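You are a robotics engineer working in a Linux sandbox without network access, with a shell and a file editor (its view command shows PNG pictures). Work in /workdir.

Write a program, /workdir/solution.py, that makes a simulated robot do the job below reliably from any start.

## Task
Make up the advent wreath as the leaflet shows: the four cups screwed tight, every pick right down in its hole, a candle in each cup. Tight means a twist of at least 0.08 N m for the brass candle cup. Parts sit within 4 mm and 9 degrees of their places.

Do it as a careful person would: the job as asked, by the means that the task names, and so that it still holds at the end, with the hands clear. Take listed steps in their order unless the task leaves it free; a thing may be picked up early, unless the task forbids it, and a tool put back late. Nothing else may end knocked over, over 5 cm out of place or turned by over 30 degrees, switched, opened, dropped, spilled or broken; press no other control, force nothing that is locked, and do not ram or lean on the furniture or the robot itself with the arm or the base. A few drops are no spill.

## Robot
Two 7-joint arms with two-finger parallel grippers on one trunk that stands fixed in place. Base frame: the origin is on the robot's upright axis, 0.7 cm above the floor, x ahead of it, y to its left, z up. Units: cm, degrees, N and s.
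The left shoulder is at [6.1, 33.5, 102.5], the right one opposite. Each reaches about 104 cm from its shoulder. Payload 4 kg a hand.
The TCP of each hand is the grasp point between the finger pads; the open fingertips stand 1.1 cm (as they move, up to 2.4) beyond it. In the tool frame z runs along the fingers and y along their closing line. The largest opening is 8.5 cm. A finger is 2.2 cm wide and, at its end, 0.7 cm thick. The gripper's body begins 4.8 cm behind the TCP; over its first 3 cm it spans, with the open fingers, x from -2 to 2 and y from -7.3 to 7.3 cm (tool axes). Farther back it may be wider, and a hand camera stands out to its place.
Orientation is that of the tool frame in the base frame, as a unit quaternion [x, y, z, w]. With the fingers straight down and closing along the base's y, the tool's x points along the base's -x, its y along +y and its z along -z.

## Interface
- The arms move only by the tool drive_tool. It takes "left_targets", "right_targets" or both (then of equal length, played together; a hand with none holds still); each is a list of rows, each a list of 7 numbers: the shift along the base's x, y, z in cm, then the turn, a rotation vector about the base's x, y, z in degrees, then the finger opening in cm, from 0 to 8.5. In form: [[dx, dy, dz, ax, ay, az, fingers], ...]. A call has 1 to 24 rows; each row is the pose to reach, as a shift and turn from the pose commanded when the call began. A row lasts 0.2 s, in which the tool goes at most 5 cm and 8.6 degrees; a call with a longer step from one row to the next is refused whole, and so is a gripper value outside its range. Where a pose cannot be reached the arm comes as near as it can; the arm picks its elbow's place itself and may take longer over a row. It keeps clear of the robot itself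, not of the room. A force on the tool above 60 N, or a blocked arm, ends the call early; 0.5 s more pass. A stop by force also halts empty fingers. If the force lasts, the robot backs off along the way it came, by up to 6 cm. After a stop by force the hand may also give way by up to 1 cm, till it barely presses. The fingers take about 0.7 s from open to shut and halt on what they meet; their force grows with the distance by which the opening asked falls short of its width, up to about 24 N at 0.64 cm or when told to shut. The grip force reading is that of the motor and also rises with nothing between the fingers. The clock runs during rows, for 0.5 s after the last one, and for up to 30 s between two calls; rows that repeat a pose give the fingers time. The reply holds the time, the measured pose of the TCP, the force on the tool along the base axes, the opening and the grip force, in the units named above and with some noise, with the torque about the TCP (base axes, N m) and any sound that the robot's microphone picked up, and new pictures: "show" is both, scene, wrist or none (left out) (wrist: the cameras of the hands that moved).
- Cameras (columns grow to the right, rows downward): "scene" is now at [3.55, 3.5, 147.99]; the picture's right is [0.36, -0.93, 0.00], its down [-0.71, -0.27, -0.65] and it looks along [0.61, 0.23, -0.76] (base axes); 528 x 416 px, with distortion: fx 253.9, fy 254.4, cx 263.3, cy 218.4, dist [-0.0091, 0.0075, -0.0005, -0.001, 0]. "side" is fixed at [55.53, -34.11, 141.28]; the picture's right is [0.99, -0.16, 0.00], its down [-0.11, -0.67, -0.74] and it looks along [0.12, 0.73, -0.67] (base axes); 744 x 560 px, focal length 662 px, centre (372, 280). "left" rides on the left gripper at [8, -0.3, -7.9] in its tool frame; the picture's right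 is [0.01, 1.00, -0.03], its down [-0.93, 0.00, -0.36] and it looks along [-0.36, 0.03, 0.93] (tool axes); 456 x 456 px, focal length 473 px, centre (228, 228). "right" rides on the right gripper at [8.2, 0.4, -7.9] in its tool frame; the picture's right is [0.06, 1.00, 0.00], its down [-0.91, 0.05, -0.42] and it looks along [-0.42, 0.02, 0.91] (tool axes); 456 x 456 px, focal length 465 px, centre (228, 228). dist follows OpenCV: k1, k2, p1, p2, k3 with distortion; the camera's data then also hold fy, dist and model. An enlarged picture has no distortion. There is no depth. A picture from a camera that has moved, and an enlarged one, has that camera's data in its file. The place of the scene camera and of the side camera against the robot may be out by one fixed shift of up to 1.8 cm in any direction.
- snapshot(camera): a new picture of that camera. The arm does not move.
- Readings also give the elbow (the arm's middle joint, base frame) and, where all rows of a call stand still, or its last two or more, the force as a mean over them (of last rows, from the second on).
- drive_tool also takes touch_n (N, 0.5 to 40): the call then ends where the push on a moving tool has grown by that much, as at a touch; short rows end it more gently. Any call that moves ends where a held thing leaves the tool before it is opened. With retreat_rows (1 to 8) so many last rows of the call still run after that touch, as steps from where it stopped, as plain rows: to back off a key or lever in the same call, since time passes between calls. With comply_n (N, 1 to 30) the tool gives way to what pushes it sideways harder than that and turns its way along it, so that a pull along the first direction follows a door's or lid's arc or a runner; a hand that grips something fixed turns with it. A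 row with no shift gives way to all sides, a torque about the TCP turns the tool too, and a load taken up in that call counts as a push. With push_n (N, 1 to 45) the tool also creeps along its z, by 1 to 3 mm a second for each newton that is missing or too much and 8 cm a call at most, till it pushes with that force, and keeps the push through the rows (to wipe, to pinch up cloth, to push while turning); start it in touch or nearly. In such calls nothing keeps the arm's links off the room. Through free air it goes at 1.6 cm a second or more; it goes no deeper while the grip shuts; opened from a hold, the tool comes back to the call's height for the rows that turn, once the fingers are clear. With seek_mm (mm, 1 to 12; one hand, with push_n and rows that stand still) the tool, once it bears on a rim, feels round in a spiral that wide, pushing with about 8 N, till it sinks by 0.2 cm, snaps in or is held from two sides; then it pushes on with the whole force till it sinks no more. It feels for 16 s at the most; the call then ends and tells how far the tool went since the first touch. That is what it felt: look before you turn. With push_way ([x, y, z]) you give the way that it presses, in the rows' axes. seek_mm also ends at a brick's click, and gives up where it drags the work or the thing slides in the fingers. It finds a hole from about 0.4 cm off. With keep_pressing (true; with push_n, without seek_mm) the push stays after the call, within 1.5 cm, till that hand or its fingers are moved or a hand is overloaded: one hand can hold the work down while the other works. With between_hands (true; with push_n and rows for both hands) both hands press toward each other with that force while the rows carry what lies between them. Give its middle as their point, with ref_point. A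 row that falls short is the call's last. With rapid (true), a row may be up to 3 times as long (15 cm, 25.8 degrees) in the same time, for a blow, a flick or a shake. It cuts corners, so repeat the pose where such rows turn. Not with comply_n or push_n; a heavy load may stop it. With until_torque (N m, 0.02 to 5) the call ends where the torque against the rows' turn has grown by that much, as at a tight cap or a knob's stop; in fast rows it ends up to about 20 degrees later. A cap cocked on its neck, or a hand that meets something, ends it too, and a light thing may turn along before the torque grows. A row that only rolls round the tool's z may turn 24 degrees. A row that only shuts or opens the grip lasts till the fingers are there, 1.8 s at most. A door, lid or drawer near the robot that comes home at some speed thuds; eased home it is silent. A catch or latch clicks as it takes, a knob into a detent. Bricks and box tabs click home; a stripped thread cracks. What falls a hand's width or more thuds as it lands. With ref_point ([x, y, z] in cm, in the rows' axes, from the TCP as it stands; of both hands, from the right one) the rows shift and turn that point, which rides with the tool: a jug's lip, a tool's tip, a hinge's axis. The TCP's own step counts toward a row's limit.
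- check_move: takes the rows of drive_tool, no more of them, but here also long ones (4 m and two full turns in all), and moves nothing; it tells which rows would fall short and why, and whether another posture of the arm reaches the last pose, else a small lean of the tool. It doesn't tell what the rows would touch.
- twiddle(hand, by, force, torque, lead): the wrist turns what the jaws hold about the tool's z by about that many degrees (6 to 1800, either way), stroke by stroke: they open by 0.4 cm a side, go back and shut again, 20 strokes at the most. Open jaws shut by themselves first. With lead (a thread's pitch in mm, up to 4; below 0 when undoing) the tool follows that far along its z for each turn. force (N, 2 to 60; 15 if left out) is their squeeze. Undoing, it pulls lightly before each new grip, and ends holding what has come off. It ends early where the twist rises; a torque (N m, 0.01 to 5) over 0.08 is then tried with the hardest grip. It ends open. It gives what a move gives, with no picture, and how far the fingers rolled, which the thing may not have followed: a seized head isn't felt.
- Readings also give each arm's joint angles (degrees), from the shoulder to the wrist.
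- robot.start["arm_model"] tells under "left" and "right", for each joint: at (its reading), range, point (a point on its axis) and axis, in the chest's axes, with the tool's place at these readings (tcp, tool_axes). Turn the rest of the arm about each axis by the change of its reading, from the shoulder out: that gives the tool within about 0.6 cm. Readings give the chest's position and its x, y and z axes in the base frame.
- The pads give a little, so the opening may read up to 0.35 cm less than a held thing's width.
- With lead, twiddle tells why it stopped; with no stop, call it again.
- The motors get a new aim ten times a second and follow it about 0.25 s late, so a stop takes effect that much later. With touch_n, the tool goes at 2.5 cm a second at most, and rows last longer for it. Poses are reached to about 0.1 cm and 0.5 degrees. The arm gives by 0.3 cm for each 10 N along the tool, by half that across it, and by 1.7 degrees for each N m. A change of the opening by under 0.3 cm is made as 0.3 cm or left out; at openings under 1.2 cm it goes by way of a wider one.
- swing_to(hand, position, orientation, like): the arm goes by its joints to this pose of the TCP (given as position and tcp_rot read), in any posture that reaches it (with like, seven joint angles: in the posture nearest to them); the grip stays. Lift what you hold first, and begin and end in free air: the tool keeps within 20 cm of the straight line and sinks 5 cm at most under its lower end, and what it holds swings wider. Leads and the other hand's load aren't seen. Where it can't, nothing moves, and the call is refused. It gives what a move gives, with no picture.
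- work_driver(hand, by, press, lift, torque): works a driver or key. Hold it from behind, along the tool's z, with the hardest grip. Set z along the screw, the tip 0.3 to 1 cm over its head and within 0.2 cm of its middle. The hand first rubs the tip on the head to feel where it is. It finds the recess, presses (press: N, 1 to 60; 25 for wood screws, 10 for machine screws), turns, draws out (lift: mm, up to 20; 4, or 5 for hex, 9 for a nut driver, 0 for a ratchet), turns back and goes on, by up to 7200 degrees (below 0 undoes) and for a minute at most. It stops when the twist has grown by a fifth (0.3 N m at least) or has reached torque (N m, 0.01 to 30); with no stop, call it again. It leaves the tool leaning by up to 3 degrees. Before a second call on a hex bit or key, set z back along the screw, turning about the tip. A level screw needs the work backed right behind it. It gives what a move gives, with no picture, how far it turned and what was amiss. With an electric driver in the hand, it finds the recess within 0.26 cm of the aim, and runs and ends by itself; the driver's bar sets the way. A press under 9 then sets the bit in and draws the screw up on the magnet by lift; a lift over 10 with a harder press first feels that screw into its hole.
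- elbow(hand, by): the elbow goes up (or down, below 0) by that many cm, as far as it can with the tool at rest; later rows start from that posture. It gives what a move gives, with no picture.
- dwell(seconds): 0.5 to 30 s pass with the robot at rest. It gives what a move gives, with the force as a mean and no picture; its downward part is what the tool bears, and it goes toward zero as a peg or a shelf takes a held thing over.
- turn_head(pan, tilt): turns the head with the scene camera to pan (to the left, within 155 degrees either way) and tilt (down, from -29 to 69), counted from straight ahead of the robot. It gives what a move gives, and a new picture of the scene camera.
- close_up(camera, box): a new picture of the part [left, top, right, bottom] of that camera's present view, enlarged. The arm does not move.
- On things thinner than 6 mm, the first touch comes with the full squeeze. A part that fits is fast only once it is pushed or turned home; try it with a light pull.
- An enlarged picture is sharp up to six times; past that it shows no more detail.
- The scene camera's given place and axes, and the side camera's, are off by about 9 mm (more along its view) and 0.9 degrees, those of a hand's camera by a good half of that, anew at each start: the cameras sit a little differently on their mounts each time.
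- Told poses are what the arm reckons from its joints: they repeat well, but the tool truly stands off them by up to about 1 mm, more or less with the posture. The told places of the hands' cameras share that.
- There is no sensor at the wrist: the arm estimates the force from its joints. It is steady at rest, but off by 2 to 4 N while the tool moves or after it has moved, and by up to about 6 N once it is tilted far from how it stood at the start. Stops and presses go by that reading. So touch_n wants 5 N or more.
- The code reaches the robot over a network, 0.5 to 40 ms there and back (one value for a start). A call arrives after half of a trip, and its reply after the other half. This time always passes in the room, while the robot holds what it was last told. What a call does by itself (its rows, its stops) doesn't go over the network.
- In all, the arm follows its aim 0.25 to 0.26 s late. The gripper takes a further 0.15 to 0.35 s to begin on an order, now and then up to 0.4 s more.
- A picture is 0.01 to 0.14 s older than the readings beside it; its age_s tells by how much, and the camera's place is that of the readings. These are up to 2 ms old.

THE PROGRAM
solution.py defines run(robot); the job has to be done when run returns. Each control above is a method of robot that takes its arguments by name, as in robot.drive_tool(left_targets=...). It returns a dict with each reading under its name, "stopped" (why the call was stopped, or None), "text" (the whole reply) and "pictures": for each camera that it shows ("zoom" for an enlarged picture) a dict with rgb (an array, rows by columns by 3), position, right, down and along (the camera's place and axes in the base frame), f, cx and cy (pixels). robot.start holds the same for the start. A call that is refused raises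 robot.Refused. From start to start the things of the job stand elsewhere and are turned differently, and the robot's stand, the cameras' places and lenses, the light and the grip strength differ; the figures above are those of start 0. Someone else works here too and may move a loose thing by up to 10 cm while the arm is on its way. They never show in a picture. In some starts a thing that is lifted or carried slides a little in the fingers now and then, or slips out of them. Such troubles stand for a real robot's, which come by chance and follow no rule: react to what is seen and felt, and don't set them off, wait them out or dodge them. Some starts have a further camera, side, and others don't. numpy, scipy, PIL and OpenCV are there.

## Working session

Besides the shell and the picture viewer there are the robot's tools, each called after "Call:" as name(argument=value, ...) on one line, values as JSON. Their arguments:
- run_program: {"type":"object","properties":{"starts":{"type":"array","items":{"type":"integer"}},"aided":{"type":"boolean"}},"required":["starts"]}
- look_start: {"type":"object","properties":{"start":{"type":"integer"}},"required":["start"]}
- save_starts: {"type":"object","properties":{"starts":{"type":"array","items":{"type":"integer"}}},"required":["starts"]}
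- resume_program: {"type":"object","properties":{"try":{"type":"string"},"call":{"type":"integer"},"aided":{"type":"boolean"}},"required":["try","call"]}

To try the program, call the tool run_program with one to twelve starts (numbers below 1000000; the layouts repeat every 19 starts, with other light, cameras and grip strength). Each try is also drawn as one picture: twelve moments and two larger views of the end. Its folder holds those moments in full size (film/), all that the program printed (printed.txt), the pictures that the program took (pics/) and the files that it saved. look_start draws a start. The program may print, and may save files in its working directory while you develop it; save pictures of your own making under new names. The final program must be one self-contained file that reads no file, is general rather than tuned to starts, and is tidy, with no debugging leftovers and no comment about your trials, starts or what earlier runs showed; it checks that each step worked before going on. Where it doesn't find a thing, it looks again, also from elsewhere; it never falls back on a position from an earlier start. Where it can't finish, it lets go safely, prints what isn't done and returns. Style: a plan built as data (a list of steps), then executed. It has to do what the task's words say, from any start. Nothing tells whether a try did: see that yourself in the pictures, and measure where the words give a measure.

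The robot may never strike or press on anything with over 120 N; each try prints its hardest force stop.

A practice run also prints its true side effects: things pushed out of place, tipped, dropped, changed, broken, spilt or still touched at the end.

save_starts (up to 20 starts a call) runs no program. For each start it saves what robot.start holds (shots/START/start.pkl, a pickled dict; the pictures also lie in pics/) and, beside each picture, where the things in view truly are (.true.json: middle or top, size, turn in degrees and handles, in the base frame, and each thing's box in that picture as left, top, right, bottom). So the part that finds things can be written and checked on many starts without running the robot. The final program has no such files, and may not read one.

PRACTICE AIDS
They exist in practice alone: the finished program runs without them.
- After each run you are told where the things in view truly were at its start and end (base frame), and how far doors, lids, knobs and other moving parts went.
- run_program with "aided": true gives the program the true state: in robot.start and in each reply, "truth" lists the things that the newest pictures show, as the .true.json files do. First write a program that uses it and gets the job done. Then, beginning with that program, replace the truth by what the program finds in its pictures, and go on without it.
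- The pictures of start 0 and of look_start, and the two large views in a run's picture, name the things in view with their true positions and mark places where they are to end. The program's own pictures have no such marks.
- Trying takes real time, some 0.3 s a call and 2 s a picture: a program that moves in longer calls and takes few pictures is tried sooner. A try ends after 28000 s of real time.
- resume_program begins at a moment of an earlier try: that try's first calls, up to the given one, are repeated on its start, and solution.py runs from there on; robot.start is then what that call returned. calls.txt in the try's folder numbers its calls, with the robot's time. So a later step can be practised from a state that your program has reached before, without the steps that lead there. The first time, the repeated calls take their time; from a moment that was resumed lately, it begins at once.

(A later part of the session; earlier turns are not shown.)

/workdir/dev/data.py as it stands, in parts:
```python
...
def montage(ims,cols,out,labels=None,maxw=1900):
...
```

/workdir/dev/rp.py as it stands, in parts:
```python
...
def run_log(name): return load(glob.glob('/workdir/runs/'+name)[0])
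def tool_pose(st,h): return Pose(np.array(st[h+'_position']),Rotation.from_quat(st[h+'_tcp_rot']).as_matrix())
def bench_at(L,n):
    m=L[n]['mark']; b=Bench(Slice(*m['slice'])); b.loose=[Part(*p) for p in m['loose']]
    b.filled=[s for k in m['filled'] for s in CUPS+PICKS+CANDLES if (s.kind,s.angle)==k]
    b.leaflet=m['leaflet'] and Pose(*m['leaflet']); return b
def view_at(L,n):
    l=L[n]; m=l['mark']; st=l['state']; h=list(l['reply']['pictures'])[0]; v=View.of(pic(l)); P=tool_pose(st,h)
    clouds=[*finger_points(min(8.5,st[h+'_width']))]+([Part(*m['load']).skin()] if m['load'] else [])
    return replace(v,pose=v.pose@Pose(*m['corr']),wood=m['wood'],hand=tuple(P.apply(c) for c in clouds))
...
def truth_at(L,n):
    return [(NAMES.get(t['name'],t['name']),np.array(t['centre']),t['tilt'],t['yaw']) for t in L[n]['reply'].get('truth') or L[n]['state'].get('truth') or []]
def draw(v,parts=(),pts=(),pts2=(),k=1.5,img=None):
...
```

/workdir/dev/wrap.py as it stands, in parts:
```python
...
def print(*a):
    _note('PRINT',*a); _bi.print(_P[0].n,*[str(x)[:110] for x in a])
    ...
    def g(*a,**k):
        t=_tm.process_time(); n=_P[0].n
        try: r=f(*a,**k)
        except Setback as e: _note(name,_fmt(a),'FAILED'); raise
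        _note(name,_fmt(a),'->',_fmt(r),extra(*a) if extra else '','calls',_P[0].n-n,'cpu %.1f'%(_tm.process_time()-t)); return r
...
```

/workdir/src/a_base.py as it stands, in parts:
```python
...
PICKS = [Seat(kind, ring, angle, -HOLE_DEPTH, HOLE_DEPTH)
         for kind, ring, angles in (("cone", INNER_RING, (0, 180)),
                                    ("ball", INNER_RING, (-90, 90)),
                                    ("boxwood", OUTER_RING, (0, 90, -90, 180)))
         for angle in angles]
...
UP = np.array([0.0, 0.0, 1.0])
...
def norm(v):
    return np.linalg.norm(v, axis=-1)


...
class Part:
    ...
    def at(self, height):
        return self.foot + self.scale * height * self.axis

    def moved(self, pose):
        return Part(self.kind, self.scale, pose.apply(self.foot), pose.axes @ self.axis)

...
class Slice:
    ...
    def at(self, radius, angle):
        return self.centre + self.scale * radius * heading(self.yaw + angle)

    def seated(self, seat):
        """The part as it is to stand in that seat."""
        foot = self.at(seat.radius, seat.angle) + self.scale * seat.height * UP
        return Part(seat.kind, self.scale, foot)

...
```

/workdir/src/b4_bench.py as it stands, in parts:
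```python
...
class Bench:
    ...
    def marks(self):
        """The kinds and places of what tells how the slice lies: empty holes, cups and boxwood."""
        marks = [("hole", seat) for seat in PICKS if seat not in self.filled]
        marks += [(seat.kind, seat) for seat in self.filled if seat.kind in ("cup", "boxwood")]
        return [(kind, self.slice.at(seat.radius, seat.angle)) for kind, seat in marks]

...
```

View /workdir/runs/018_start48/film.png

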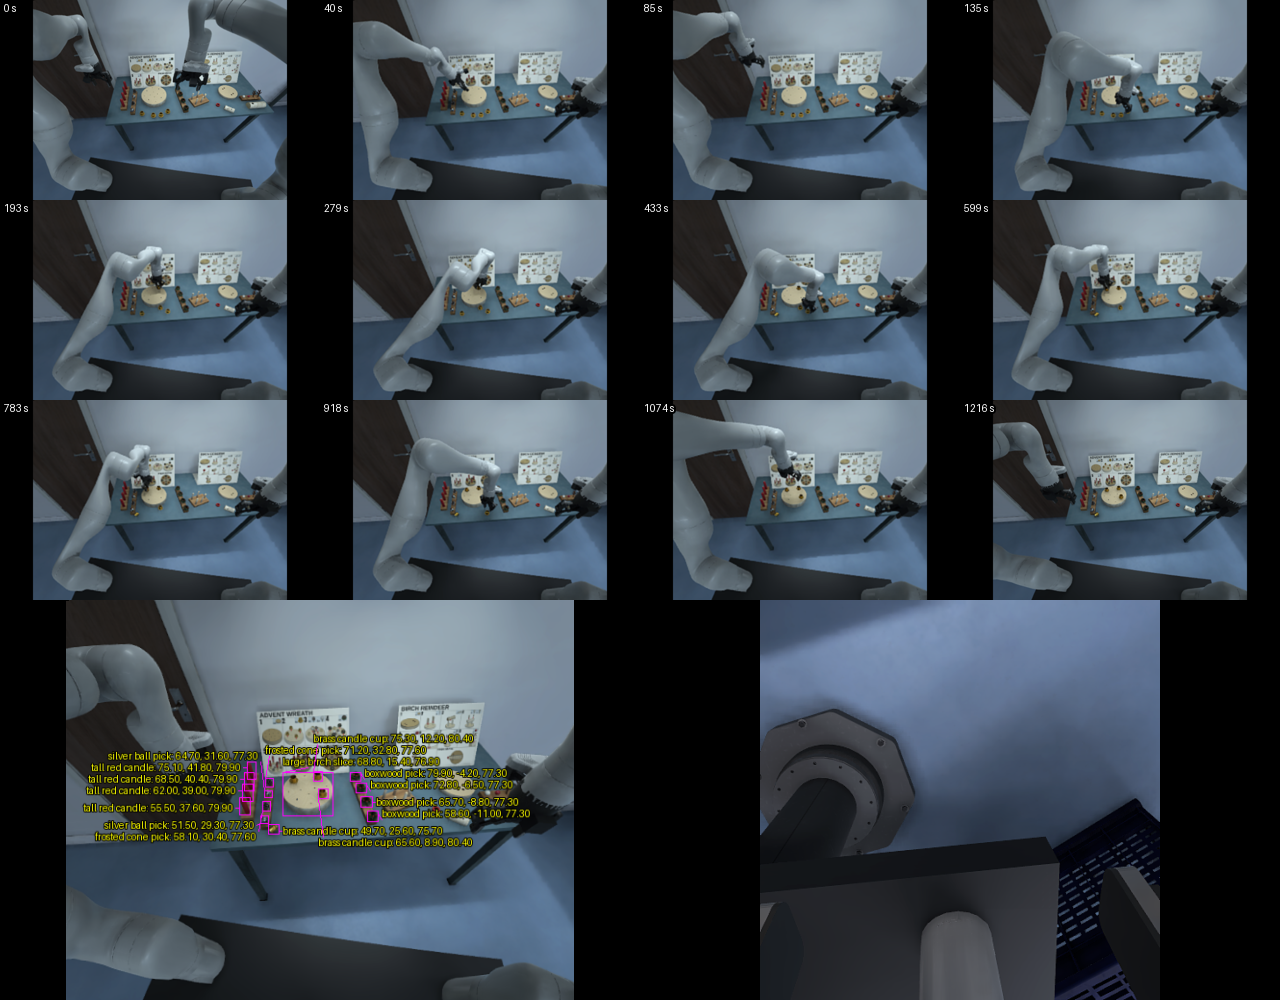

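```bash
cd /workdir/dev && cat data.py | head -40; cat > t1.py <<'E'
from rp import *
ims=[]
for r,n in (('018_start48',461),('018_start50',565),('018_start52',582),('018_start54',720)):
    L=run_log(r); ks=[k for k in range(n-6,n+1) if L[k]['name']=='snapshot' and 'inspect' in L[k]['stack']]
    b=bench_at(L,n+1)
    for k in ks[-2:]: ims.append(draw(view_at(L,k),b.loose,k=1.1))
    print(r,ks)
montage(ims,4,'/workdir/v/a.png')
E
python3 t1.py
```

```text
import pickle,glob,cv2,numpy as np,sys,functools
np.set_printoptions(precision=2,suppress=True,linewidth=200)
@functools.lru_cache(4)
def load(d):
    L=pickle.load(open(d+'/log.pkl','rb')); st={}
    for l in L:
        r=l['reply']; st.update({k:v for k,v in r.items() if k!='pictures' and not (k=='truth' and len(v or [])!=16)}); l['state']=dict(st)
    return L
def pic(l,cam=None):
    ps=l['reply']['pictures']; p=dict(ps[cam] if cam else list(ps.values())[0]); p['rgb']=cv2.imdecode(np.frombuffer(p['rgb'],np.uint8),1); return p
def pics(d,phase=None): return [(n,l) for n,l in enumerate(load(d)) if l['reply'].get('pictures') and (phase is None or l['mark'].get('phase')==phase)]
RUNS=sorted(glob.glob('/workdir/runs/01[01]_*'),key=lambda d:int(d.split('start')[1]))
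def montage(ims,cols,out,labels=None,maxw=1900):
    h=max(i.shape[0] for i in ims); w=max(i.shape[1] for i in ims); rows=-(-len(ims)//cols); m=np.zeros((rows*h,cols*w,3),np.uint8)
    for k,i in enumerate(ims):
        if i.ndim==2: i=np.dstack([i]*3)
        m[k//cols*h:k//cols*h+i.shape[0],k%cols*w:k%cols*w+i.shape[1]]=i
    f=min(1,maxw/m.shape[1]); m=cv2.resize(m,None,fx=f,fy=f,interpolation=cv2.INTER_AREA)
    for k,t in enumerate(labels or []): cv2.putText(m,str(t),(int(k%cols*w*f)+2,int(k//cols*h*f)+12),0,.42,(255,255,0),1,cv2.LINE_AA)
    cv2.imwrite(out,m[...,::-1])
018_start48 [459, 461]
018_start50 [563, 565]
018_start52 [580, 582]
018_start54 [718, 720]
```

View /workdir/v/a.png

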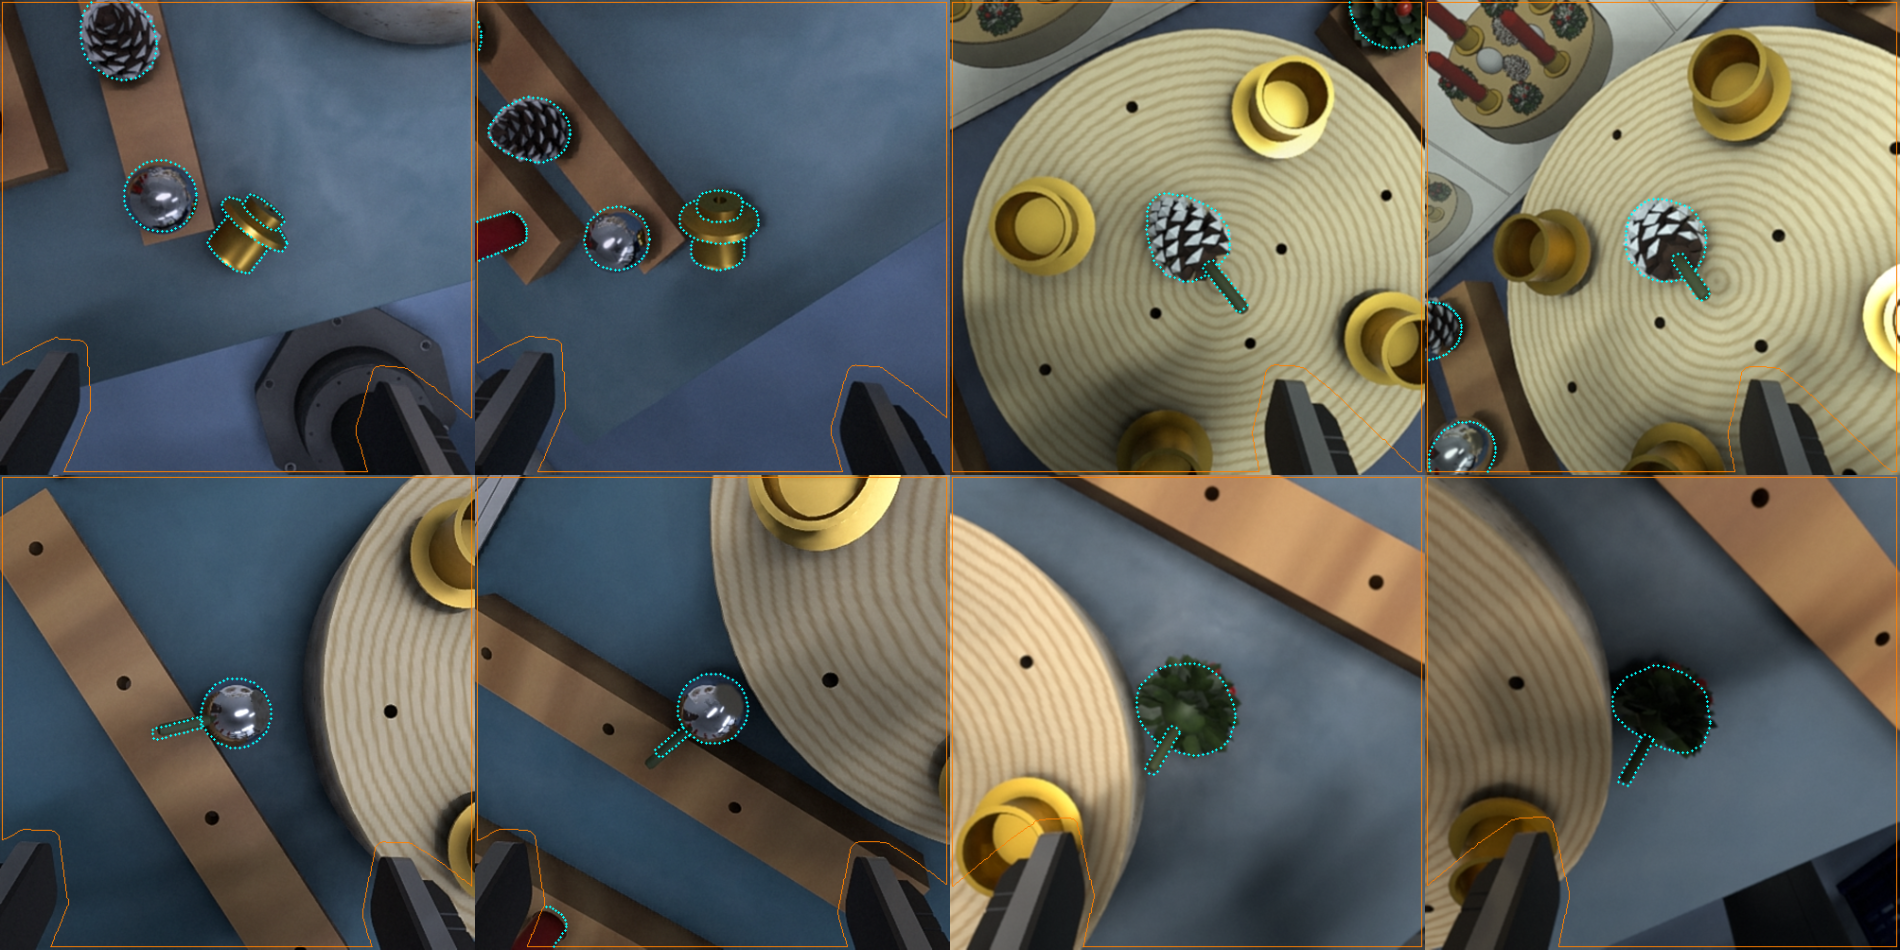

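```bash
cd /workdir && awk '$1>=225 && $1<=470' runs/018_start48/notes.txt | grep -v -E "relocate|slippage" | cut -c1-260; echo; awk '$1>=554 && $1<=575' runs/018_start50/notes.txt | grep -v -E "relocate|slippage" | cut -c1-260; echo; awk '$1>=571 && $1<=592' runs/018_start52/notes.txt | grep -v -E "relocate|slippage" | cut -c1-260; echo;  awk '$1>=395 && $1<=420 || $1>=630' runs/018_start54/notes.txt | grep -v -E "relocate|slippage" | cut -c1-260
```

```text
 227  404.7 take ( cup[50.88 21.83 74.06] T(0.1 left [50.74 21.88 77.81]l5@-18c-18 [71.96 21.89 82.67]l5@-9c-9)) -> None left w 1.03 calls 7 cpu 0.1
 228  404.7 DROP cup [63.5  22.19 84.79]
 228  408.2 place ( the cup at 45 degrees) FAILED
 228  408.2 PRINT place: the cup slipped out of the fingers
 235  420.3 recover () -> None  calls 7 cpu 2.9
 239  427.0 inspect ( cup[55.59  2.65 74.46]) -> cup[55.39  2.51 74.34]<7@-64  calls 4 cpu 1.6
 246  436.4 take ( cup[55.39  2.51 74.34]<7@-64 T(0.1 left [55.48  2.17 78.07]l4@76c-36 [71.93 21.88 82.67]l5@-8c-8)) -> None left w 0.98 calls 7 cpu 0.1
 352  642.2 insert ( the cup at 45 degrees ) FAILED
 352  642.2 place ( the cup at 45 degrees) FAILED
 352  642.2 PRINT place: the cup at 45 degrees does not go in
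 357  653.2 put_down ( [55.47  2.19 78.09]l4@78c-35 [50.73 12.72 77.91]l4@78c-35 [55.66  2.32 77.91]l4@78c-35 [51.75  6.98 77.91]l4@78c-35) -> None  calls 4 cpu 0.0
 362  663.4 recover () -> None  calls 10 cpu 3.6
 366  671.1 inspect ( cup[55.47  2.46 74.8 ]<7@-66) -> cup[55.41  2.68 73.93]  calls 4 cpu 1.5
 373  680.8 take ( cup[55.41  2.68 73.93] T(0.1 left [55.29  2.76 77.67]l5@-35c-35 [71.85 21.91 82.67]l5@-8c-8)) -> None left w 0.98 calls 7 cpu 0.1
 382  698.3 insert ( the cup at 45 degrees ) -> None off [-0.03 -0.01  0.12] f [0.5 0.  2.3] calls 7 cpu 0.1
 386  703.4 place ( the cup at 45 degrees) -> None  calls 24 cpu 2.5
 388  705.0 plan_strokes ( (left right) cup[71.97 21.91 79.26]) -> S(left [71.97 21.91 82.91]l0@120c120 sweep 260 turned 0)  calls 0 cpu 0.2
 438  823.8 run_down (S(left [71.97 21.91 82.91]l0@120c120 sweep 260 turned 1260)) -> None 0.2 calls 45 cpu 0.1
 442  831.6 tighten ( the cup at 45 degrees) -> None  calls 56 cpu 1.1
 446  837.3 inspect ( cup[58.2   8.67 74.46]) -> cup[58.18  8.51 76.58]<177@56  calls 4 cpu 1.4
 446  837.3 plan_regrip ( (left right) cup[58.18  8.51 76.58]<177@56 cup[65.62  8.9  78.92]) -> T(42.4 left [56.75  8.44 76.27]l62@5c-1 [56.72  2.65 77.6 ]l15@180c0)  calls 0 cpu 8.1
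 453  857.8 take ( cup[58.18  8.51 76.58]<177@56 T(42.4 left [56.75  8.44 76.27]l62@5c-1 [56.72  2.65 77.6 ]l15@180c0)) -> None left w 1.48 calls 7 cpu 0.1
 457  869.0 put_down ( [56.77  2.65 77.6 ]l15@180c0) -> None  calls 4 cpu 0.0
 461  874.2 inspect ( cup[50.82 24.75 76.31]<100@138) -> cup[50.72 24.64 76.06]<103@139  calls 4 cpu 1.6
 461  874.2 plan_regrip ( (left right) cup[50.72 24.64 76.06]<103@139 cup[65.62  8.9  78.92]) -> None  calls 0 cpu 1.7
 461  874.2 place ( the cup at -135 degrees) FAILED
 461  874.2 PRINT place: there is no way to grip the cup
 466  887.2 recover () -> None  calls 5 cpu 1.5
 470  892.4 inspect ( cup[50.72 24.64 76.06]<103@139) -> cup[50.7  24.61 76.14]<103@139  calls 4 cpu 1.5
 470  892.4 plan_regrip ( (left right) cup[50.7  24.61 76.14]<103@139 cup[65.63  8.89 78.92]) -> None  calls 0 cpu 1.4
 470  892.4 place ( the cup at -135 degrees) FAILED
 470  892.4 PRINT place: there is no way to grip the cup

 554 1100.2 DROP cone [68.82  1.21 85.72]
 554 1106.3 place ( the cone at 0 degrees) FAILED
 554 1106.3 PRINT place: the cone slipped out of the fingers
 561 1118.9 recover () -> None  calls 7 cpu 1.3
 565 1123.5 inspect ( cone[69.33 -1.13 82.69]<122@15) -> cone[69.31 -1.17 82.49]<121@15  calls 4 cpu 1.0
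 565 1123.5 plan_regrip ( (left right) cone[69.31 -1.17 82.49]<121@15 cone[73.43 -0.7  76.74]) -> None  calls 0 cpu 1.7
 565 1123.5 place ( the cone at 0 degrees) FAILED
 565 1123.5 PRINT place: there is no way to grip the cone
 570 1135.1 recover () -> None  calls 5 cpu 1.2
 574 1140.0 inspect ( cone[69.31 -1.17 82.49]<121@15) -> cone[69.28 -1.2  82.51]<121@15  calls 4 cpu 1.0
 574 1140.0 plan_regrip ( (left right) cone[69.28 -1.2  82.51]<121@15 cone[73.42 -0.73 76.74]) -> None  calls 0 cpu 1.8
 574 1140.0 place ( the cone at 0 degrees) FAILED
 574 1140.0 PRINT place: there is no way to grip the cone

 571 1088.4 DROP ball [69.17  3.84 85.51]
 571 1092.2 place ( the ball at 90 degrees) FAILED
 571 1092.2 PRINT place: the ball slipped out of the fingers
 578 1104.9 recover () -> None  calls 7 cpu 1.4
 582 1110.2 inspect ( ball[71.9  12.02 74.71]<86@-100) -> ball[71.58 12.03 74.53]<88@-94  calls 4 cpu 0.9
 582 1110.2 plan_regrip ( (left right) ball[71.58 12.03 74.53]<88@-94 ball[68.51 -2.12 76.03]) -> None  calls 0 cpu 1.8
 582 1110.2 place ( the ball at 90 degrees) FAILED
 582 1110.2 PRINT place: there is no way to grip the ball
 587 1123.4 recover () -> None  calls 5 cpu 1.8
 591 1128.6 inspect ( ball[71.58 12.03 74.53]<88@-94) -> ball[71.64 11.85 73.34]<70@-95  calls 4 cpu 0.9
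 591 1128.6 plan_regrip ( (left right) ball[71.64 11.85 73.34]<70@-95 ball[68.55 -2.15 76.03]) -> None  calls 0 cpu 1.9
 591 1128.6 place ( the ball at 90 degrees) FAILED
 591 1128.6 PRINT place: there is no way to grip the ball

 398  791.4 take ( cup[57.51  5.83 75.3 ]<101@-143 T(0.2 right [55.53  4.36 76.5 ]l1@37c37 [51.73 15.87 76.6 ]l5@30c30)) -> None right w 1.00 calls 7 cpu 0.2
 402  801.4 put_down ( [51.74 15.88 76.58]l5@30c30) -> None  calls 4 cpu 0.0
 407  811.5 inspect ( cup[54.   17.11 75.47]<105@-150) -> cup[54.07 17.13 75.34]<101@-150  calls 4 cpu 1.7
 415  826.1 take ( cup[54.07 17.13 75.34]<101@-150 T(23.3 left [50.84 15.24 76.21]l46@30c-150 [59.64 24.42 81.78]l55@-12c-12)) -> None left w 1.00 calls 8 cpu 0.1
 415  826.1 place ( the cup at 135 degrees) FAILED
 415  826.1 PRINT place: the seat cannot be seen past the held part
 420  837.0 put_down ( [50.88 15.25 76.24]l46@30c-149 [53.33  2.61 74.38]l46@30c-149 [49.23 14.4  74.38]l46@30c-149 [49.96  8.9  74.38]l46@30c-149) -> None  calls 4 cpu 0.0
 633 1232.9 take ( boxwood[63.64 -1.48 74.17] T(4.0 left [63.55 -1.42 79.  ]l5@-32c-32 [65.98 27.7  81.16]l5@-86c-86)) -> None left w 0.99 calls 7 cpu 0.1
 634 1232.9 DROP boxwood [65.45 27.06 88.46]
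 634 1237.8 place ( the boxwood at 90 degrees) FAILED
 634 1237.8 PRINT place: the boxwood slipped out of the fingers
 641 1251.2 recover () -> None  calls 7 cpu 2.5
 645 1259.0 inspect ( boxwood[69.82  2.28 73.78]) -> boxwood[69.93  2.51 74.23]  calls 4 cpu 1.2
 652 1270.2 take ( boxwood[69.93  2.51 74.23] T(4.5 left [69.83  2.55 79.05]l5@-23c-23 [65.96 27.7  81.16]l5@-86c-86)) -> None left w 1.00 calls 7 cpu 0.1
 660 1285.4 insert ( the boxwood at 90 degrees ) -> None off [-0.02  0.03  0.18] f [-1.5 -4.4  0. ] calls 6 cpu 0.1
 664 1292.2 place ( the boxwood at 90 degrees) -> None  calls 23 cpu 5.0
 668 1299.9 inspect ( boxwood[76.21  6.21 73.78]) -> boxwood[76.21  6.46 74.29]  calls 4 cpu 1.6
 674 1310.2 SLIDE boxwood 0.7
 675 1315.7 take ( boxwood[76.21  6.46 74.29] T(5.9 left [75.93  6.59 79.08]l15@-23c-23 [66.9  11.91 81.12]l15@-50c-50)) -> None left w 0.98 calls 7 cpu 0.1
 684 1331.4 insert ( the boxwood at -90 degrees ) FAILED
 684 1331.4 place ( the boxwood at -90 degrees) FAILED
 684 1331.4 PRINT place: the boxwood at -90 degrees does not go right down
 685 1332.8 recover () FAILED
 685 1332.8 PRINT place: the left hand fell short (out of reach)
 690 1343.2 put_down ( [75.92  6.54 79.04]l15@-23c-23 [56.24  4.6  78.23]l15@-23c-23 [49.81 28.61 78.23]l15@-23c-23 [52.14 16.39 78.23]l15@-23c-23 [52.88 10.89 78.23]l15@-23c-23) -> None  calls 4 cpu 0.0
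 695 1353.1 recover () -> None  calls 10 cpu 1.9
 699 1359.8 inspect ( boxwood[76.25  6.42 75.04]) -> boxwood[76.24  6.39 74.47]  calls 4 cpu 1.5
 705 1368.9 SLIDE boxwood 0.83
 706 1374.5 take ( boxwood[76.24  6.39 74.47] T(5.9 left [75.76  6.59 79.18]l25@-23c-23 [66.73 12.01 81.05]l25@-41c-41)) FAILED
 706 1374.5 place ( the boxwood at -90 degrees) FAILED
 706 1374.5 PRINT place: the boxwood has slid in the fingers
 711 1385.0 put_down ( [75.78  6.63 80.74]l25@-23c-23 [56.05  4.68 79.75]l25@-23c-23 [49.61 28.69 79.75]l25@-23c-23 [51.95 16.47 79.75]l25@-23c-23 [52.68 10.97 79.75]l25@-23c-23) -> None  calls 4 cpu 0.0
 716 1395.2 recover () -> None  calls 10 cpu 1.5
 720 1401.0 inspect ( boxwood[62.86  6.1  78.61]<155@89) -> boxwood[61.55  9.74 77.48]<131@-58  calls 4 cpu 1.3
 720 1401.0 plan_regrip ( (left right) boxwood[61.55  9.74 77.48]<131@-58 boxwood[67.07 11.69 76.33]) -> None  calls 0 cpu 2.2
 720 1401.0 place ( the boxwood at -90 degrees) FAILED
 720 1401.0 PRINT place: there is no way to grip the boxwood
 725 1413.5 recover () -> None  calls 5 cpu 1.7
 729 1418.9 inspect ( boxwood[61.55  9.74 77.48]<131@-58) -> boxwood[61.55  9.75 77.49]<131@-59  calls 4 cpu 1.4
 729 1418.9 plan_regrip ( (left right) boxwood[61.55  9.75 77.49]<131@-59 boxwood[67.07 11.65 76.33]) -> None  calls 0 cpu 2.2
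 729 1418.9 place ( the boxwood at -90 degrees) FAILED
 729 1418.9 PRINT place: there is no way to grip the boxwood
 734 1431.6 recover () -> None  calls 5 cpu 1.6
 738 1439.2 inspect ( boxwood[76.21  6.43 74.01]) -> boxwood[76.52  6.45 74.41]  calls 4 cpu 1.6
 745 1450.8 take ( boxwood[76.52  6.45 74.41] T(5.9 left [76.05  6.65 79.12]l25@-23c-23 [66.69 12.01 81.05]l25@-41c-41)) -> None left w 0.99 calls 7 cpu 0.1
 849 1654.9 insert ( the boxwood at -90 degrees ) FAILED
 849 1654.9 place ( the boxwood at -90 degrees) FAILED
 849 1654.9 PRINT place: the boxwood at -90 degrees does not go in
 854 1666.4 put_down ( [76.04  6.69 79.11]l25@-23c-23 [56.03  4.69 78.18]l25@-23c-23 [49.59 28.7  78.18]l25@-23c-23 [51.93 16.48 78.18]l25@-23c-23 [52.66 10.98 78.18]l25@-23c-23) -> None  calls 4 cpu 0.0
 859 1676.2 recover () -> None  calls 10 cpu 1.9
 863 1684.1 inspect ( boxwood[76.56  6.48 74.4 ]) -> boxwood[76.55  6.51 74.37]  calls 4 cpu 1.5
 870 1696.4 take ( boxwood[76.55  6.51 74.37] T(5.9 left [76.08  6.71 79.09]l25@-23c-23 [66.59 12.05 81.05]l25@-41c-41)) -> None left w 0.98 calls 7 cpu 0.1
 898 1751.3 insert ( the boxwood at -90 degrees ) -> None off [ 0.3  -0.12  0.79] f [-8.7 -0.8 13. ] calls 26 cpu 0.1
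 900 1754.6 place ( the boxwood at -90 degrees) FAILED
 900 1754.6 PRINT place: the left hand fell short (out of reach)
 903 1760.6 PRINT Not done: place the boxwood at -90 degrees
 903 1760.6 PRINT Not done: place the boxwood at 180 degrees
 903 1760.6 PRINT Not done: place the candle at -45 degrees
 903 1760.6 PRINT Not done: place the candle at 45 degrees
 903 1760.6 PRINT Not done: place the candle at -135 degrees
 903 1760.6 PRINT Not done: place the candle at 135 degrees
 903 1760.6 PRINT Not done: check_wreath
```

```bash
cd /workdir/dev && cat tq.py tl.py ti.py; python3 tl.py 018_start54 738 765 | cut -c1-200; python3 tq.py 018_start54 boxwood 738 760 | cut -c1-200; grep -h slippage ../runs/018*/notes.txt | awk '{print $(NF-4)}' | sort | uniq -c
```

```text
from rp import *
L=run_log(sys.argv[1]); kind=sys.argv[2]
for n in range(int(sys.argv[3]),int(sys.argv[4])):
    l=L[n]; m=l['mark']; h=m['arm']; P=tool_pose(l['state'],h)
    T=sorted([t for t in truth_at(L,n) if t[0]==kind and norm(t[1]-P.place)<12],key=lambda t:norm(t[1]-P.place))
    if T and l['name']!='snapshot': print(n,l['stack'][-3:-1],P.place,'in tool',(T[0][1]-P.place)@P.axes,'tilt',T[0][2],np.array(l['state'][h+'_ft_force']),l['state'][h+'_width'],l['state'][h+'_grip_force'],'STOP' if l['reply'].get('stopped') else '')
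import sys; sys.path.insert(0,'/workdir/dev')
from data import *
from scipy.spatial.transform import Rotation as R
d=glob.glob('/workdir/runs/'+sys.argv[1])[0]; a,b=int(sys.argv[2]),int(sys.argv[3]); L=load(d)
for n in range(a,min(b+1,len(L))):
    l=L[n]; r=l['reply']; h=l['mark'].get('arm','left'); k=l['args']
    if 'refused' in r: print(n,'REFUSED',r['refused'][:150]); continue
    if h+'_position' not in r or l['name'] in('snapshot','close_up'): print(n,l['name'],l['stack'][-3:]); continue
    rows=k.get(h+'_targets',[[0]*7]); ax=R.from_quat(r[h+'_tcp_rot']).as_matrix()
    print(n,'%.0f'%r['time_s'],l['stack'][-2][:7],len(rows),'rz%.0f'%rows[-1][5],{x[:5]:y for x,y in k.items() if 'targets' not in x} or '',np.array(r[h+'_position']),'c%.0f'%np.degrees(np.arctan2(ax[1,0],ax[0,0])),'w%.2f'%r[h+'_width'],np.array(r[h+'_ft_force']),'tz%.2f'%r[h+'_wrist_torque'][2],(r['stopped'] or '')[:40],r.get('sound','') or '')
from rp import *
for d in sorted(glob.glob('/workdir/runs/'+sys.argv[1])):
    L=load(d); cur=[]; least=int(sys.argv[2]) if len(sys.argv)>2 else 4; counts=[]
    for n,l in enumerate(L+[dict(stack=[],args={})]):
        if 'insert' in l['stack']:
            if 'touch_n' in l['args'] and l['mark']['load']: cur.append(n)
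        elif cur:
            m=L[cur[0]]['mark']; h=m['arm']; load_=Part(*m['load']); b=bench_at(L,cur[0]); f0=load_.moved(tool_pose(L[cur[0]]['state'],h)).foot
            seat=min((s for s in CUPS+PICKS+CANDLES if s.kind==load_.kind),key=lambda s:norm((b.slice.seated(s).foot-f0)[:2])); g=b.slice.seated(seat)
            counts.append(f'{load_.kind[:3]}{len(cur)}')
            if len(cur)>=least:
                P=tool_pose(L[cur[0]-1]['state'],h); T=[t for t in truth_at(L,cur[0]-1) if t[0]==load_.kind and norm(t[1]-P.place)<5]
                print(d[-11:],cur[0],seat,'tilt %.0f'%angle_between(P.axes[:,2],-UP),'in-hand err',[(t[1]-load_.moved(P).at(LEN[load_.kind]/2),t[2]) for t in T])
                print('   ',' '.join('(%.2f %.2f %.2f)'%tuple(load_.moved(tool_pose(L[k]['state'],h)).foot-g.foot-UP*seat.depth*g.scale) for k in (cur if len(cur)<=16 else cur[:12]+cur[-4:])))
            cur=[]
    print(d[-11:],' '.join(counts))
738 snapshot ['look_at', 'look', 'picture']
739 1445 move 13 rz-57  [76.03  6.6  83.68] c-23 w5.72 [-1.7 -2.7 -1.4] tz0.05  
740 snapshot ['grip', 'look', 'picture']
741 1448 feel 10 rz0 {'touch': 6} [76.02  6.67 79.09] c-23 w5.72 [-2.4 -3.  -1.8] tz0.25  
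742 1449 fingers 1 rz0  [76.04  6.69 79.11] c-23 w4.03 [-2.1 -3.  -1.4] tz0.31  
743 snapshot ['take', 'look', 'picture']
744 1451 move 6 rz-0  [76.01  6.71 82.6 ] c-23 w4.03 [-2.3 -3.5 -2.3] tz0.33  
745 snapshot ['check_hold', 'look', 'picture']
746 1454 move 9 rz-18  [58.45 16.49 84.72] c-41 w4.03 [-2.2 -2.1 -1.9] tz0.11  
747 snapshot ['check_hold', 'look', 'picture']
748 1456 move 6 rz0  [66.65 11.98 84.95] c-41 w4.03 [-3.2 -1.9 -1.7] tz0.21  
749 snapshot ['check_hold', 'look', 'picture']
750 1457 move 3 rz-0  [66.67 12.01 83.81] c-41 w4.03 [-1.  -2.5 -1.5] tz0.15  
751 1460 feel 24 rz0 {'touch': 6} [66.63 12.04 83.31] c-41 w4.03 [-0.3 -1.9 -1.7] tz0.06 stopped in row 15 (left hand): the force 
752 1462 move 3 rz0  [66.67 11.91 83.6 ] c-41 w4.03 [-2.1 -2.1 -2.7] tz0.03  
753 1464 feel 24 rz-0 {'touch': 6} [66.68 11.92 83.29] c-41 w4.00 [-2.3 -2.8 -1.7] tz0.07 stopped in row 12 (left hand): the force 
754 1466 move 3 rz-0  [66.58 12.   83.63] c-41 w4.00 [-2.5 -3.3 -2.4] tz0.06  
755 1468 feel 24 rz-0 {'touch': 6} [66.54 11.98 83.3 ] c-41 w4.00 [-3.1 -2.  -1.3] tz0.27 stopped in row 12 (left hand): the force 
756 1470 move 3 rz-0  [66.7  12.04 83.62] c-41 w4.00 [-2.8 -3.  -2.7] tz0.14  
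757 1472 feel 24 rz0 {'touch': 6} [66.73 12.04 83.27] c-41 w4.00 [-3.  -1.9 -0.7] tz0.17 stopped in row 11 (left hand): the force 
758 1473 move 3 rz0  [66.52 12.11 83.63] c-41 w4.00 [-2.6 -1.8 -2.3] tz0.18  
759 1476 feel 24 rz0 {'touch': 6} [66.5  12.12 83.29] c-41 w4.00 [-2.5 -2.1 -0.9] tz0.10 stopped in row 12 (left hand): the force 
760 1477 move 3 rz-0  [66.81 11.91 83.63] c-41 w4.00 [-2.9 -2.6 -2.7] tz0.17  
761 1480 feel 24 rz0 {'touch': 6} [66.8  11.92 83.29] c-41 w4.00 [-2.9 -2.2 -1.4] tz0.13 stopped in row 11 (left hand): the force 
762 1481 move 3 rz0  [66.54 11.82 83.66] c-41 w4.00 [-2.5 -2.8 -2.5] tz0.19  
763 1484 feel 24 rz-0 {'touch': 6} [66.57 11.83 83.28] c-41 w4.00 [-2.1 -2.8 -0.9] tz0.28 stopped in row 10 (left hand): the force 
764 1485 move 3 rz-0  [66.66 12.09 83.61] c-41 w4.00 [-2.6 -2.1 -0.5] tz0.12  
765 1488 feel 24 rz-0 {'touch': 6} [66.65 12.12 83.28] c-41 w4.00 [-2.6 -2.4 -0.4] tz0.10 stopped in row 12 (left hand): the force 
739 ['travel', 'move'] [76.03  6.6  83.68] in tool [-2.57  0.03  6.5 ] tilt 7 [-1.7 -2.7 -1.4] 5.72 0.1 
741 ['grip', 'feel'] [76.02  6.67 79.09] in tool [-0.59  0.09  2.36] tilt 7 [-2.4 -3.  -1.8] 5.72 0.1 
742 ['grip', 'fingers'] [76.04  6.69 79.11] in tool [-0.65  0.03  2.36] tilt 5 [-2.1 -3.  -1.4] 4.03 38.7 
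744 ['take', 'move'] [76.01  6.71 82.6 ] in tool [-0.61  0.04  2.36] tilt 5 [-2.3 -3.5 -2.3] 4.03 38.8 
746 ['travel', 'move'] [58.45 16.49 84.72] in tool [-0.67  0.05  2.36] tilt 5 [-2.2 -2.1 -1.9] 4.03 38.9 
748 ['travel', 'move'] [66.65 11.98 84.95] in tool [-0.59 -0.01  2.32] tilt 5 [-3.2 -1.9 -1.7] 4.03 39.1 
750 ['probe', 'move'] [66.67 12.01 83.81] in tool [-0.68  0.08  2.34] tilt 5 [-1.  -2.5 -1.5] 4.03 38.4 
751 ['probe', 'feel'] [66.63 12.04 83.31] in tool [-0.63  0.08  2.36] tilt 5 [-0.3 -1.9 -1.7] 4.03 38.9 STOP
752 ['probe', 'move'] [66.67 11.91 83.6 ] in tool [-0.6   0.02  2.37] tilt 5 [-2.1 -2.1 -2.7] 4.03 39.0 
753 ['probe', 'feel'] [66.68 11.92 83.29] in tool [-0.6   0.04  2.36] tilt 5 [-2.3 -2.8 -1.7] 4.0 39.0 STOP
754 ['probe', 'move'] [66.58 12.   83.63] in tool [-0.63  0.02  2.39] tilt 5 [-2.5 -3.3 -2.4] 4.0 38.7 
755 ['probe', 'feel'] [66.54 11.98 83.3 ] in tool [-0.67  0.04  2.34] tilt 5 [-3.1 -2.  -1.3] 4.0 38.8 STOP
756 ['probe', 'move'] [66.7  12.04 83.62] in tool [-0.68 -0.02  2.36] tilt 5 [-2.8 -3.  -2.7] 4.0 39.0 
757 ['probe', 'feel'] [66.73 12.04 83.27] in tool [-0.67  0.    2.3 ] tilt 5 [-3.  -1.9 -0.7] 4.0 38.8 STOP
758 ['probe', 'move'] [66.52 12.11 83.63] in tool [-0.65  0.05  2.38] tilt 5 [-2.6 -1.8 -2.3] 4.0 38.9 
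759 ['probe', 'feel'] [66.5  12.12 83.29] in tool [-0.61  0.05  2.35] tilt 5 [-2.5 -2.1 -0.9] 4.0 38.6 STOP
     92 0.00
      2 0.10
      3 0.40
      3 0.60
      2 0.70
      1 0.80
      2 0.90
      1 1.50
```

```bash
cd /workdir/dev && cat > t1.py <<'E'
from rp import *
ims=[];lab=[]
L=run_log('018_start54')
ks=[k for k in list(range(734,760))+list(range(855,903)) if L[k]['name']=='snapshot']
for k in ks:
    b=bench_at(L,k+1); v=view_at(L,k)
    ims.append(draw(v,b.loose+b.seated,[p for _,p in b.marks()],k=.8)); lab.append(f"{k} {L[k]['stack'][-4:]}")
montage(ims,5,'/workdir/v/a.png',lab)
E
python3 t1.py
```

```text
(no output)
```

View /workdir/v/a.png

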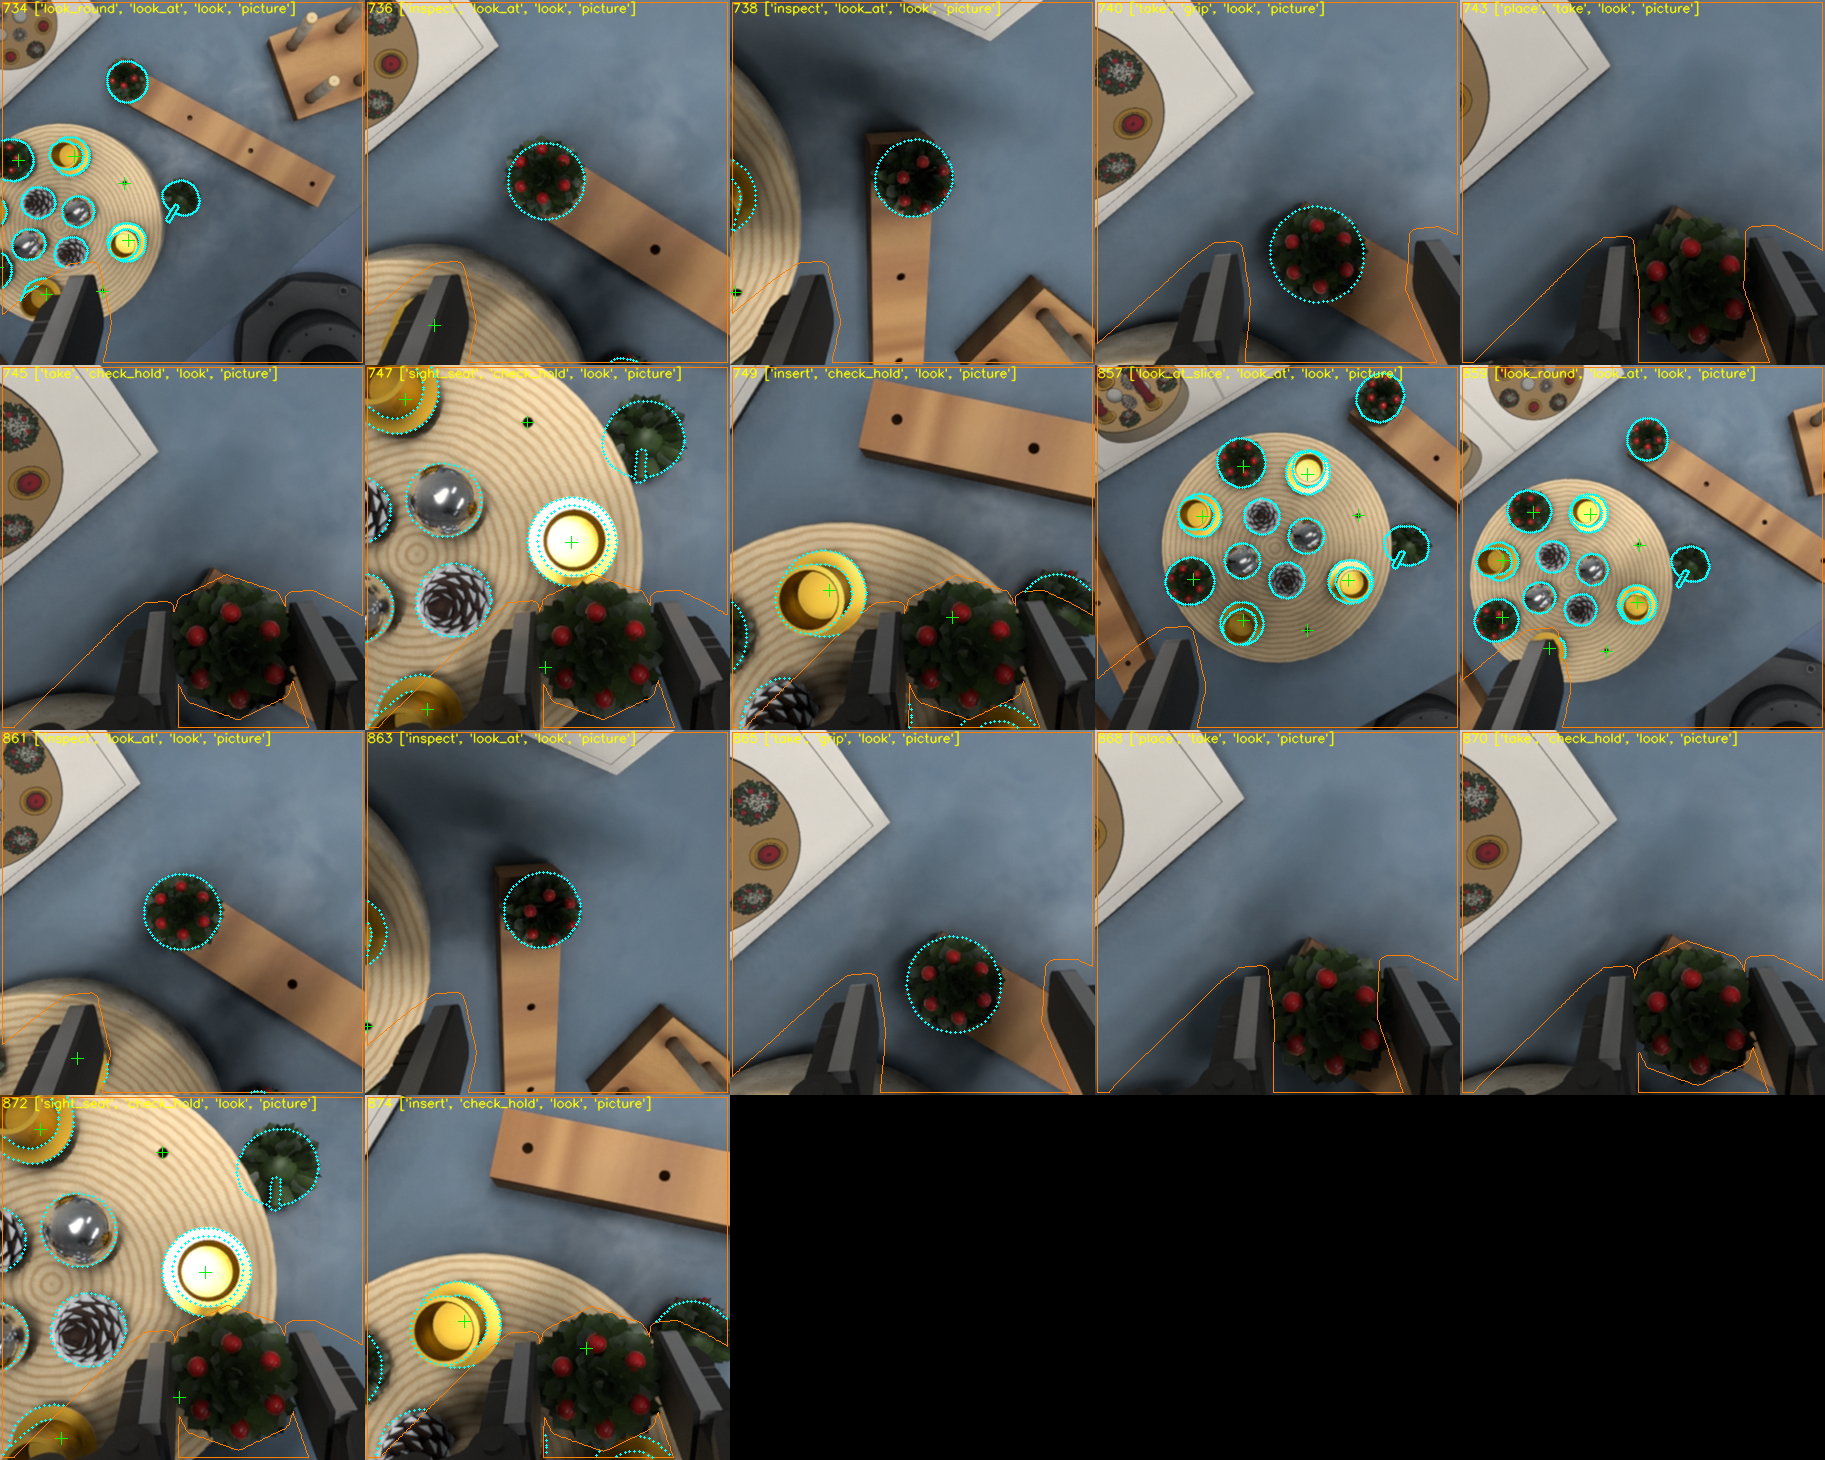

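```bash
cd /workdir/dev && cat > t1.py <<'E'
from rp import *
L=run_log('018_start54')
for a,b_ in ((675,686),(748,850),(874,901)):
  out=[]
  for n in range(a,b_):
    l=L[n]; m=l['mark']
    if ('touch_n' in l['args'] or 'push_n' in l['args']) and m['load']:
        b=bench_at(L,n); g=b.slice.seated(PICKS[6]); P=tool_pose(l['state'],'left'); h=Part(*m['load']).moved(P)
        T=sorted([t for t in truth_at(L,n) if t[0]=='boxwood'],key=lambda t:norm(t[1]-P.place))[0]
        out.append('(%.2f %.2f %.2f)'%tuple(h.foot-g.foot-UP*2*g.scale)+f't{T[2]}')
  print(' '.join(out)); print(T[1]-h.at(2.7))
print(L[748]['reply']['truth'][:16:5] if L[748]['reply'].get('truth') else '')
E
python3 t1.py; python3 ti.py '018*' 99; python3 ti.py '017*' 99;  python3 ti.py '016*' 99
```

```text
(-0.02 0.01 -0.82)t2 (-0.04 0.05 -0.89)t2 (-0.05 0.05 -0.89)t2 (0.06 -0.01 -0.88)t0
[ 0.05 -0.03 -0.92]
(-0.00 0.04 0.37)t5 (0.05 -0.08 0.35)t5 (-0.09 -0.02 0.36)t5 (0.09 0.04 0.33)t5 (-0.14 0.13 0.35)t5 (0.16 -0.08 0.35)t5 (-0.07 -0.17 0.34)t5 (0.03 0.12 0.34)t5 (0.09 -0.16 0.34)t5 (-0.13 -0.00 0.36)t5 (-0.06 0.28 0.33)t5 (0.17 0.05 0.33)t5 (-0.25 0.05 0.35)t5 (0.28 -0.15 0.32)t5 (-0.27 0.29 0.34)t5 (0.08 -0.32 0.34)t5 (0.16 0.22 0.35)t5 (-0.23 -0.19 0.35)t5 (0.28 -0.32 0.33)t5 (-0.10 0.18 0.35)t5 (0.26 -0.02 0.34)t5 (-0.06 -0.11 0.35)t5 (-0.26 0.15 0.36)t5 (-0.19 -0.09 0.35)t5 (0.13 -0.20 0.33)t5 (-0.41 0.26 0.34)t5 (-0.00 0.24 0.36)t6 (0.44 -0.19 0.25)t5 (-0.03 -0.28 0.34)t5 (0.24 0.12 0.34)t5 (0.48 -0.40 0.35)t5 (-0.35 -0.02 0.37)t5 (-0.39 0.49 0.34)t5 (-0.21 0.40 0.34)t5 (0.31 -0.10 -0.75)t5 (-0.32 0.13 0.34)t4 (0.24 -0.48 0.34)t5 (0.02 0.45 0.34)t5 (0.47 0.06 0.33)t5 (-0.52 0.36 0.33)t5 (-0.11 -0.36 0.34)t5 (0.02 0.16 0.35)t5 (0.40 0.27 0.33)t5 (0.18 -0.20 0.32)t4 (0.17 0.29 0.33)t5 (-0.37 -0.20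 0.33)t5 (-0.42 0.19 0.33)t5 (0.33 -0.33 0.35)t5 (0.03 -0.01 0.32)t5 (0.03 -0.51 0.34)t5
[-0.08  0.06 -0.25]
(-0.00 -0.05 0.32)t5 (-0.07 0.15 0.31)t5 (0.12 -0.03 0.32)t4 (-0.15 0.01 0.33)t5 (0.05 0.04 0.33)t5 (0.04 -0.12 0.32)t5 (-0.12 -0.10 0.32)t5 (0.11 0.11 0.32)t5 (0.13 -0.11 0.32)t5 (-0.18 0.10 0.31)t5 (0.30 -0.16 -0.83)t5 (0.31 -0.16 -0.91)t5 (0.30 -0.12 -1.11)t4
[-0.12  0.01 -0.19]
[{'name': 'large birch slice', 'centre': [66.5, 19.6, 76.3], 'size': [20.9, 20.9, 5.5], 'yaw': -86.0, 'tilt': 0, 'foot_top_z': [73.5, 79.0]}, {'name': 'silver ball pick', 'centre': [66.8, 16.7, 79.0], 'size': [3.0, 3.0, 5.2], 'yaw': -166.0, 'tilt': 0, 'foot_top_z': [76.4, 81.6]}, {'name': 'boxwood pick', 'centre': [65.9, 27.6, 79.0], 'size': [4.2, 4.0, 5.2], 'yaw': -127.0, 'tilt': 0, 'foot_top_z': [76.4, 81.6]}, {'name': 'brass candle cup', 'centre': [72.0, 14.9, 79.8], 'size': [3.8, 3.8, 3.0], 'yaw': -28.0, 'tilt': 0, 'foot_top_z': [78.3, 81.3]}]
018_start48 cup4 cup51 cup3 cup3
018_start50 cup3 cup3 cup3 cup3
018_start52 cup3 cup6 cup3 cup3 con3 con3 bal3
018_start54 cup4 cup4 cup3 cup4 con3 con3 bal3 bal4 box3 box3 box3 box50 box12
017_start53 cup3 cup3 cup3 cup3 con3 con3 bal3 bal3 box2 box2 box2 box2 can2 can2 can18 can2
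/017_start7 cup4 cup3 cup3 cup3 con3 con3 bal2 bal2 box2 box3 box3 box2 can2 can3 can3 can3
016_start10 cup3
016_start13 cup3
016_start41 cup6
016_start48 cup5
016_start50 cup3
016_start52 cup22
016_start53 cup3
016_start54 cup4
016_start56 cup3
016_start57 cup3
016_start58 cup3
/016_start7 cup3
```

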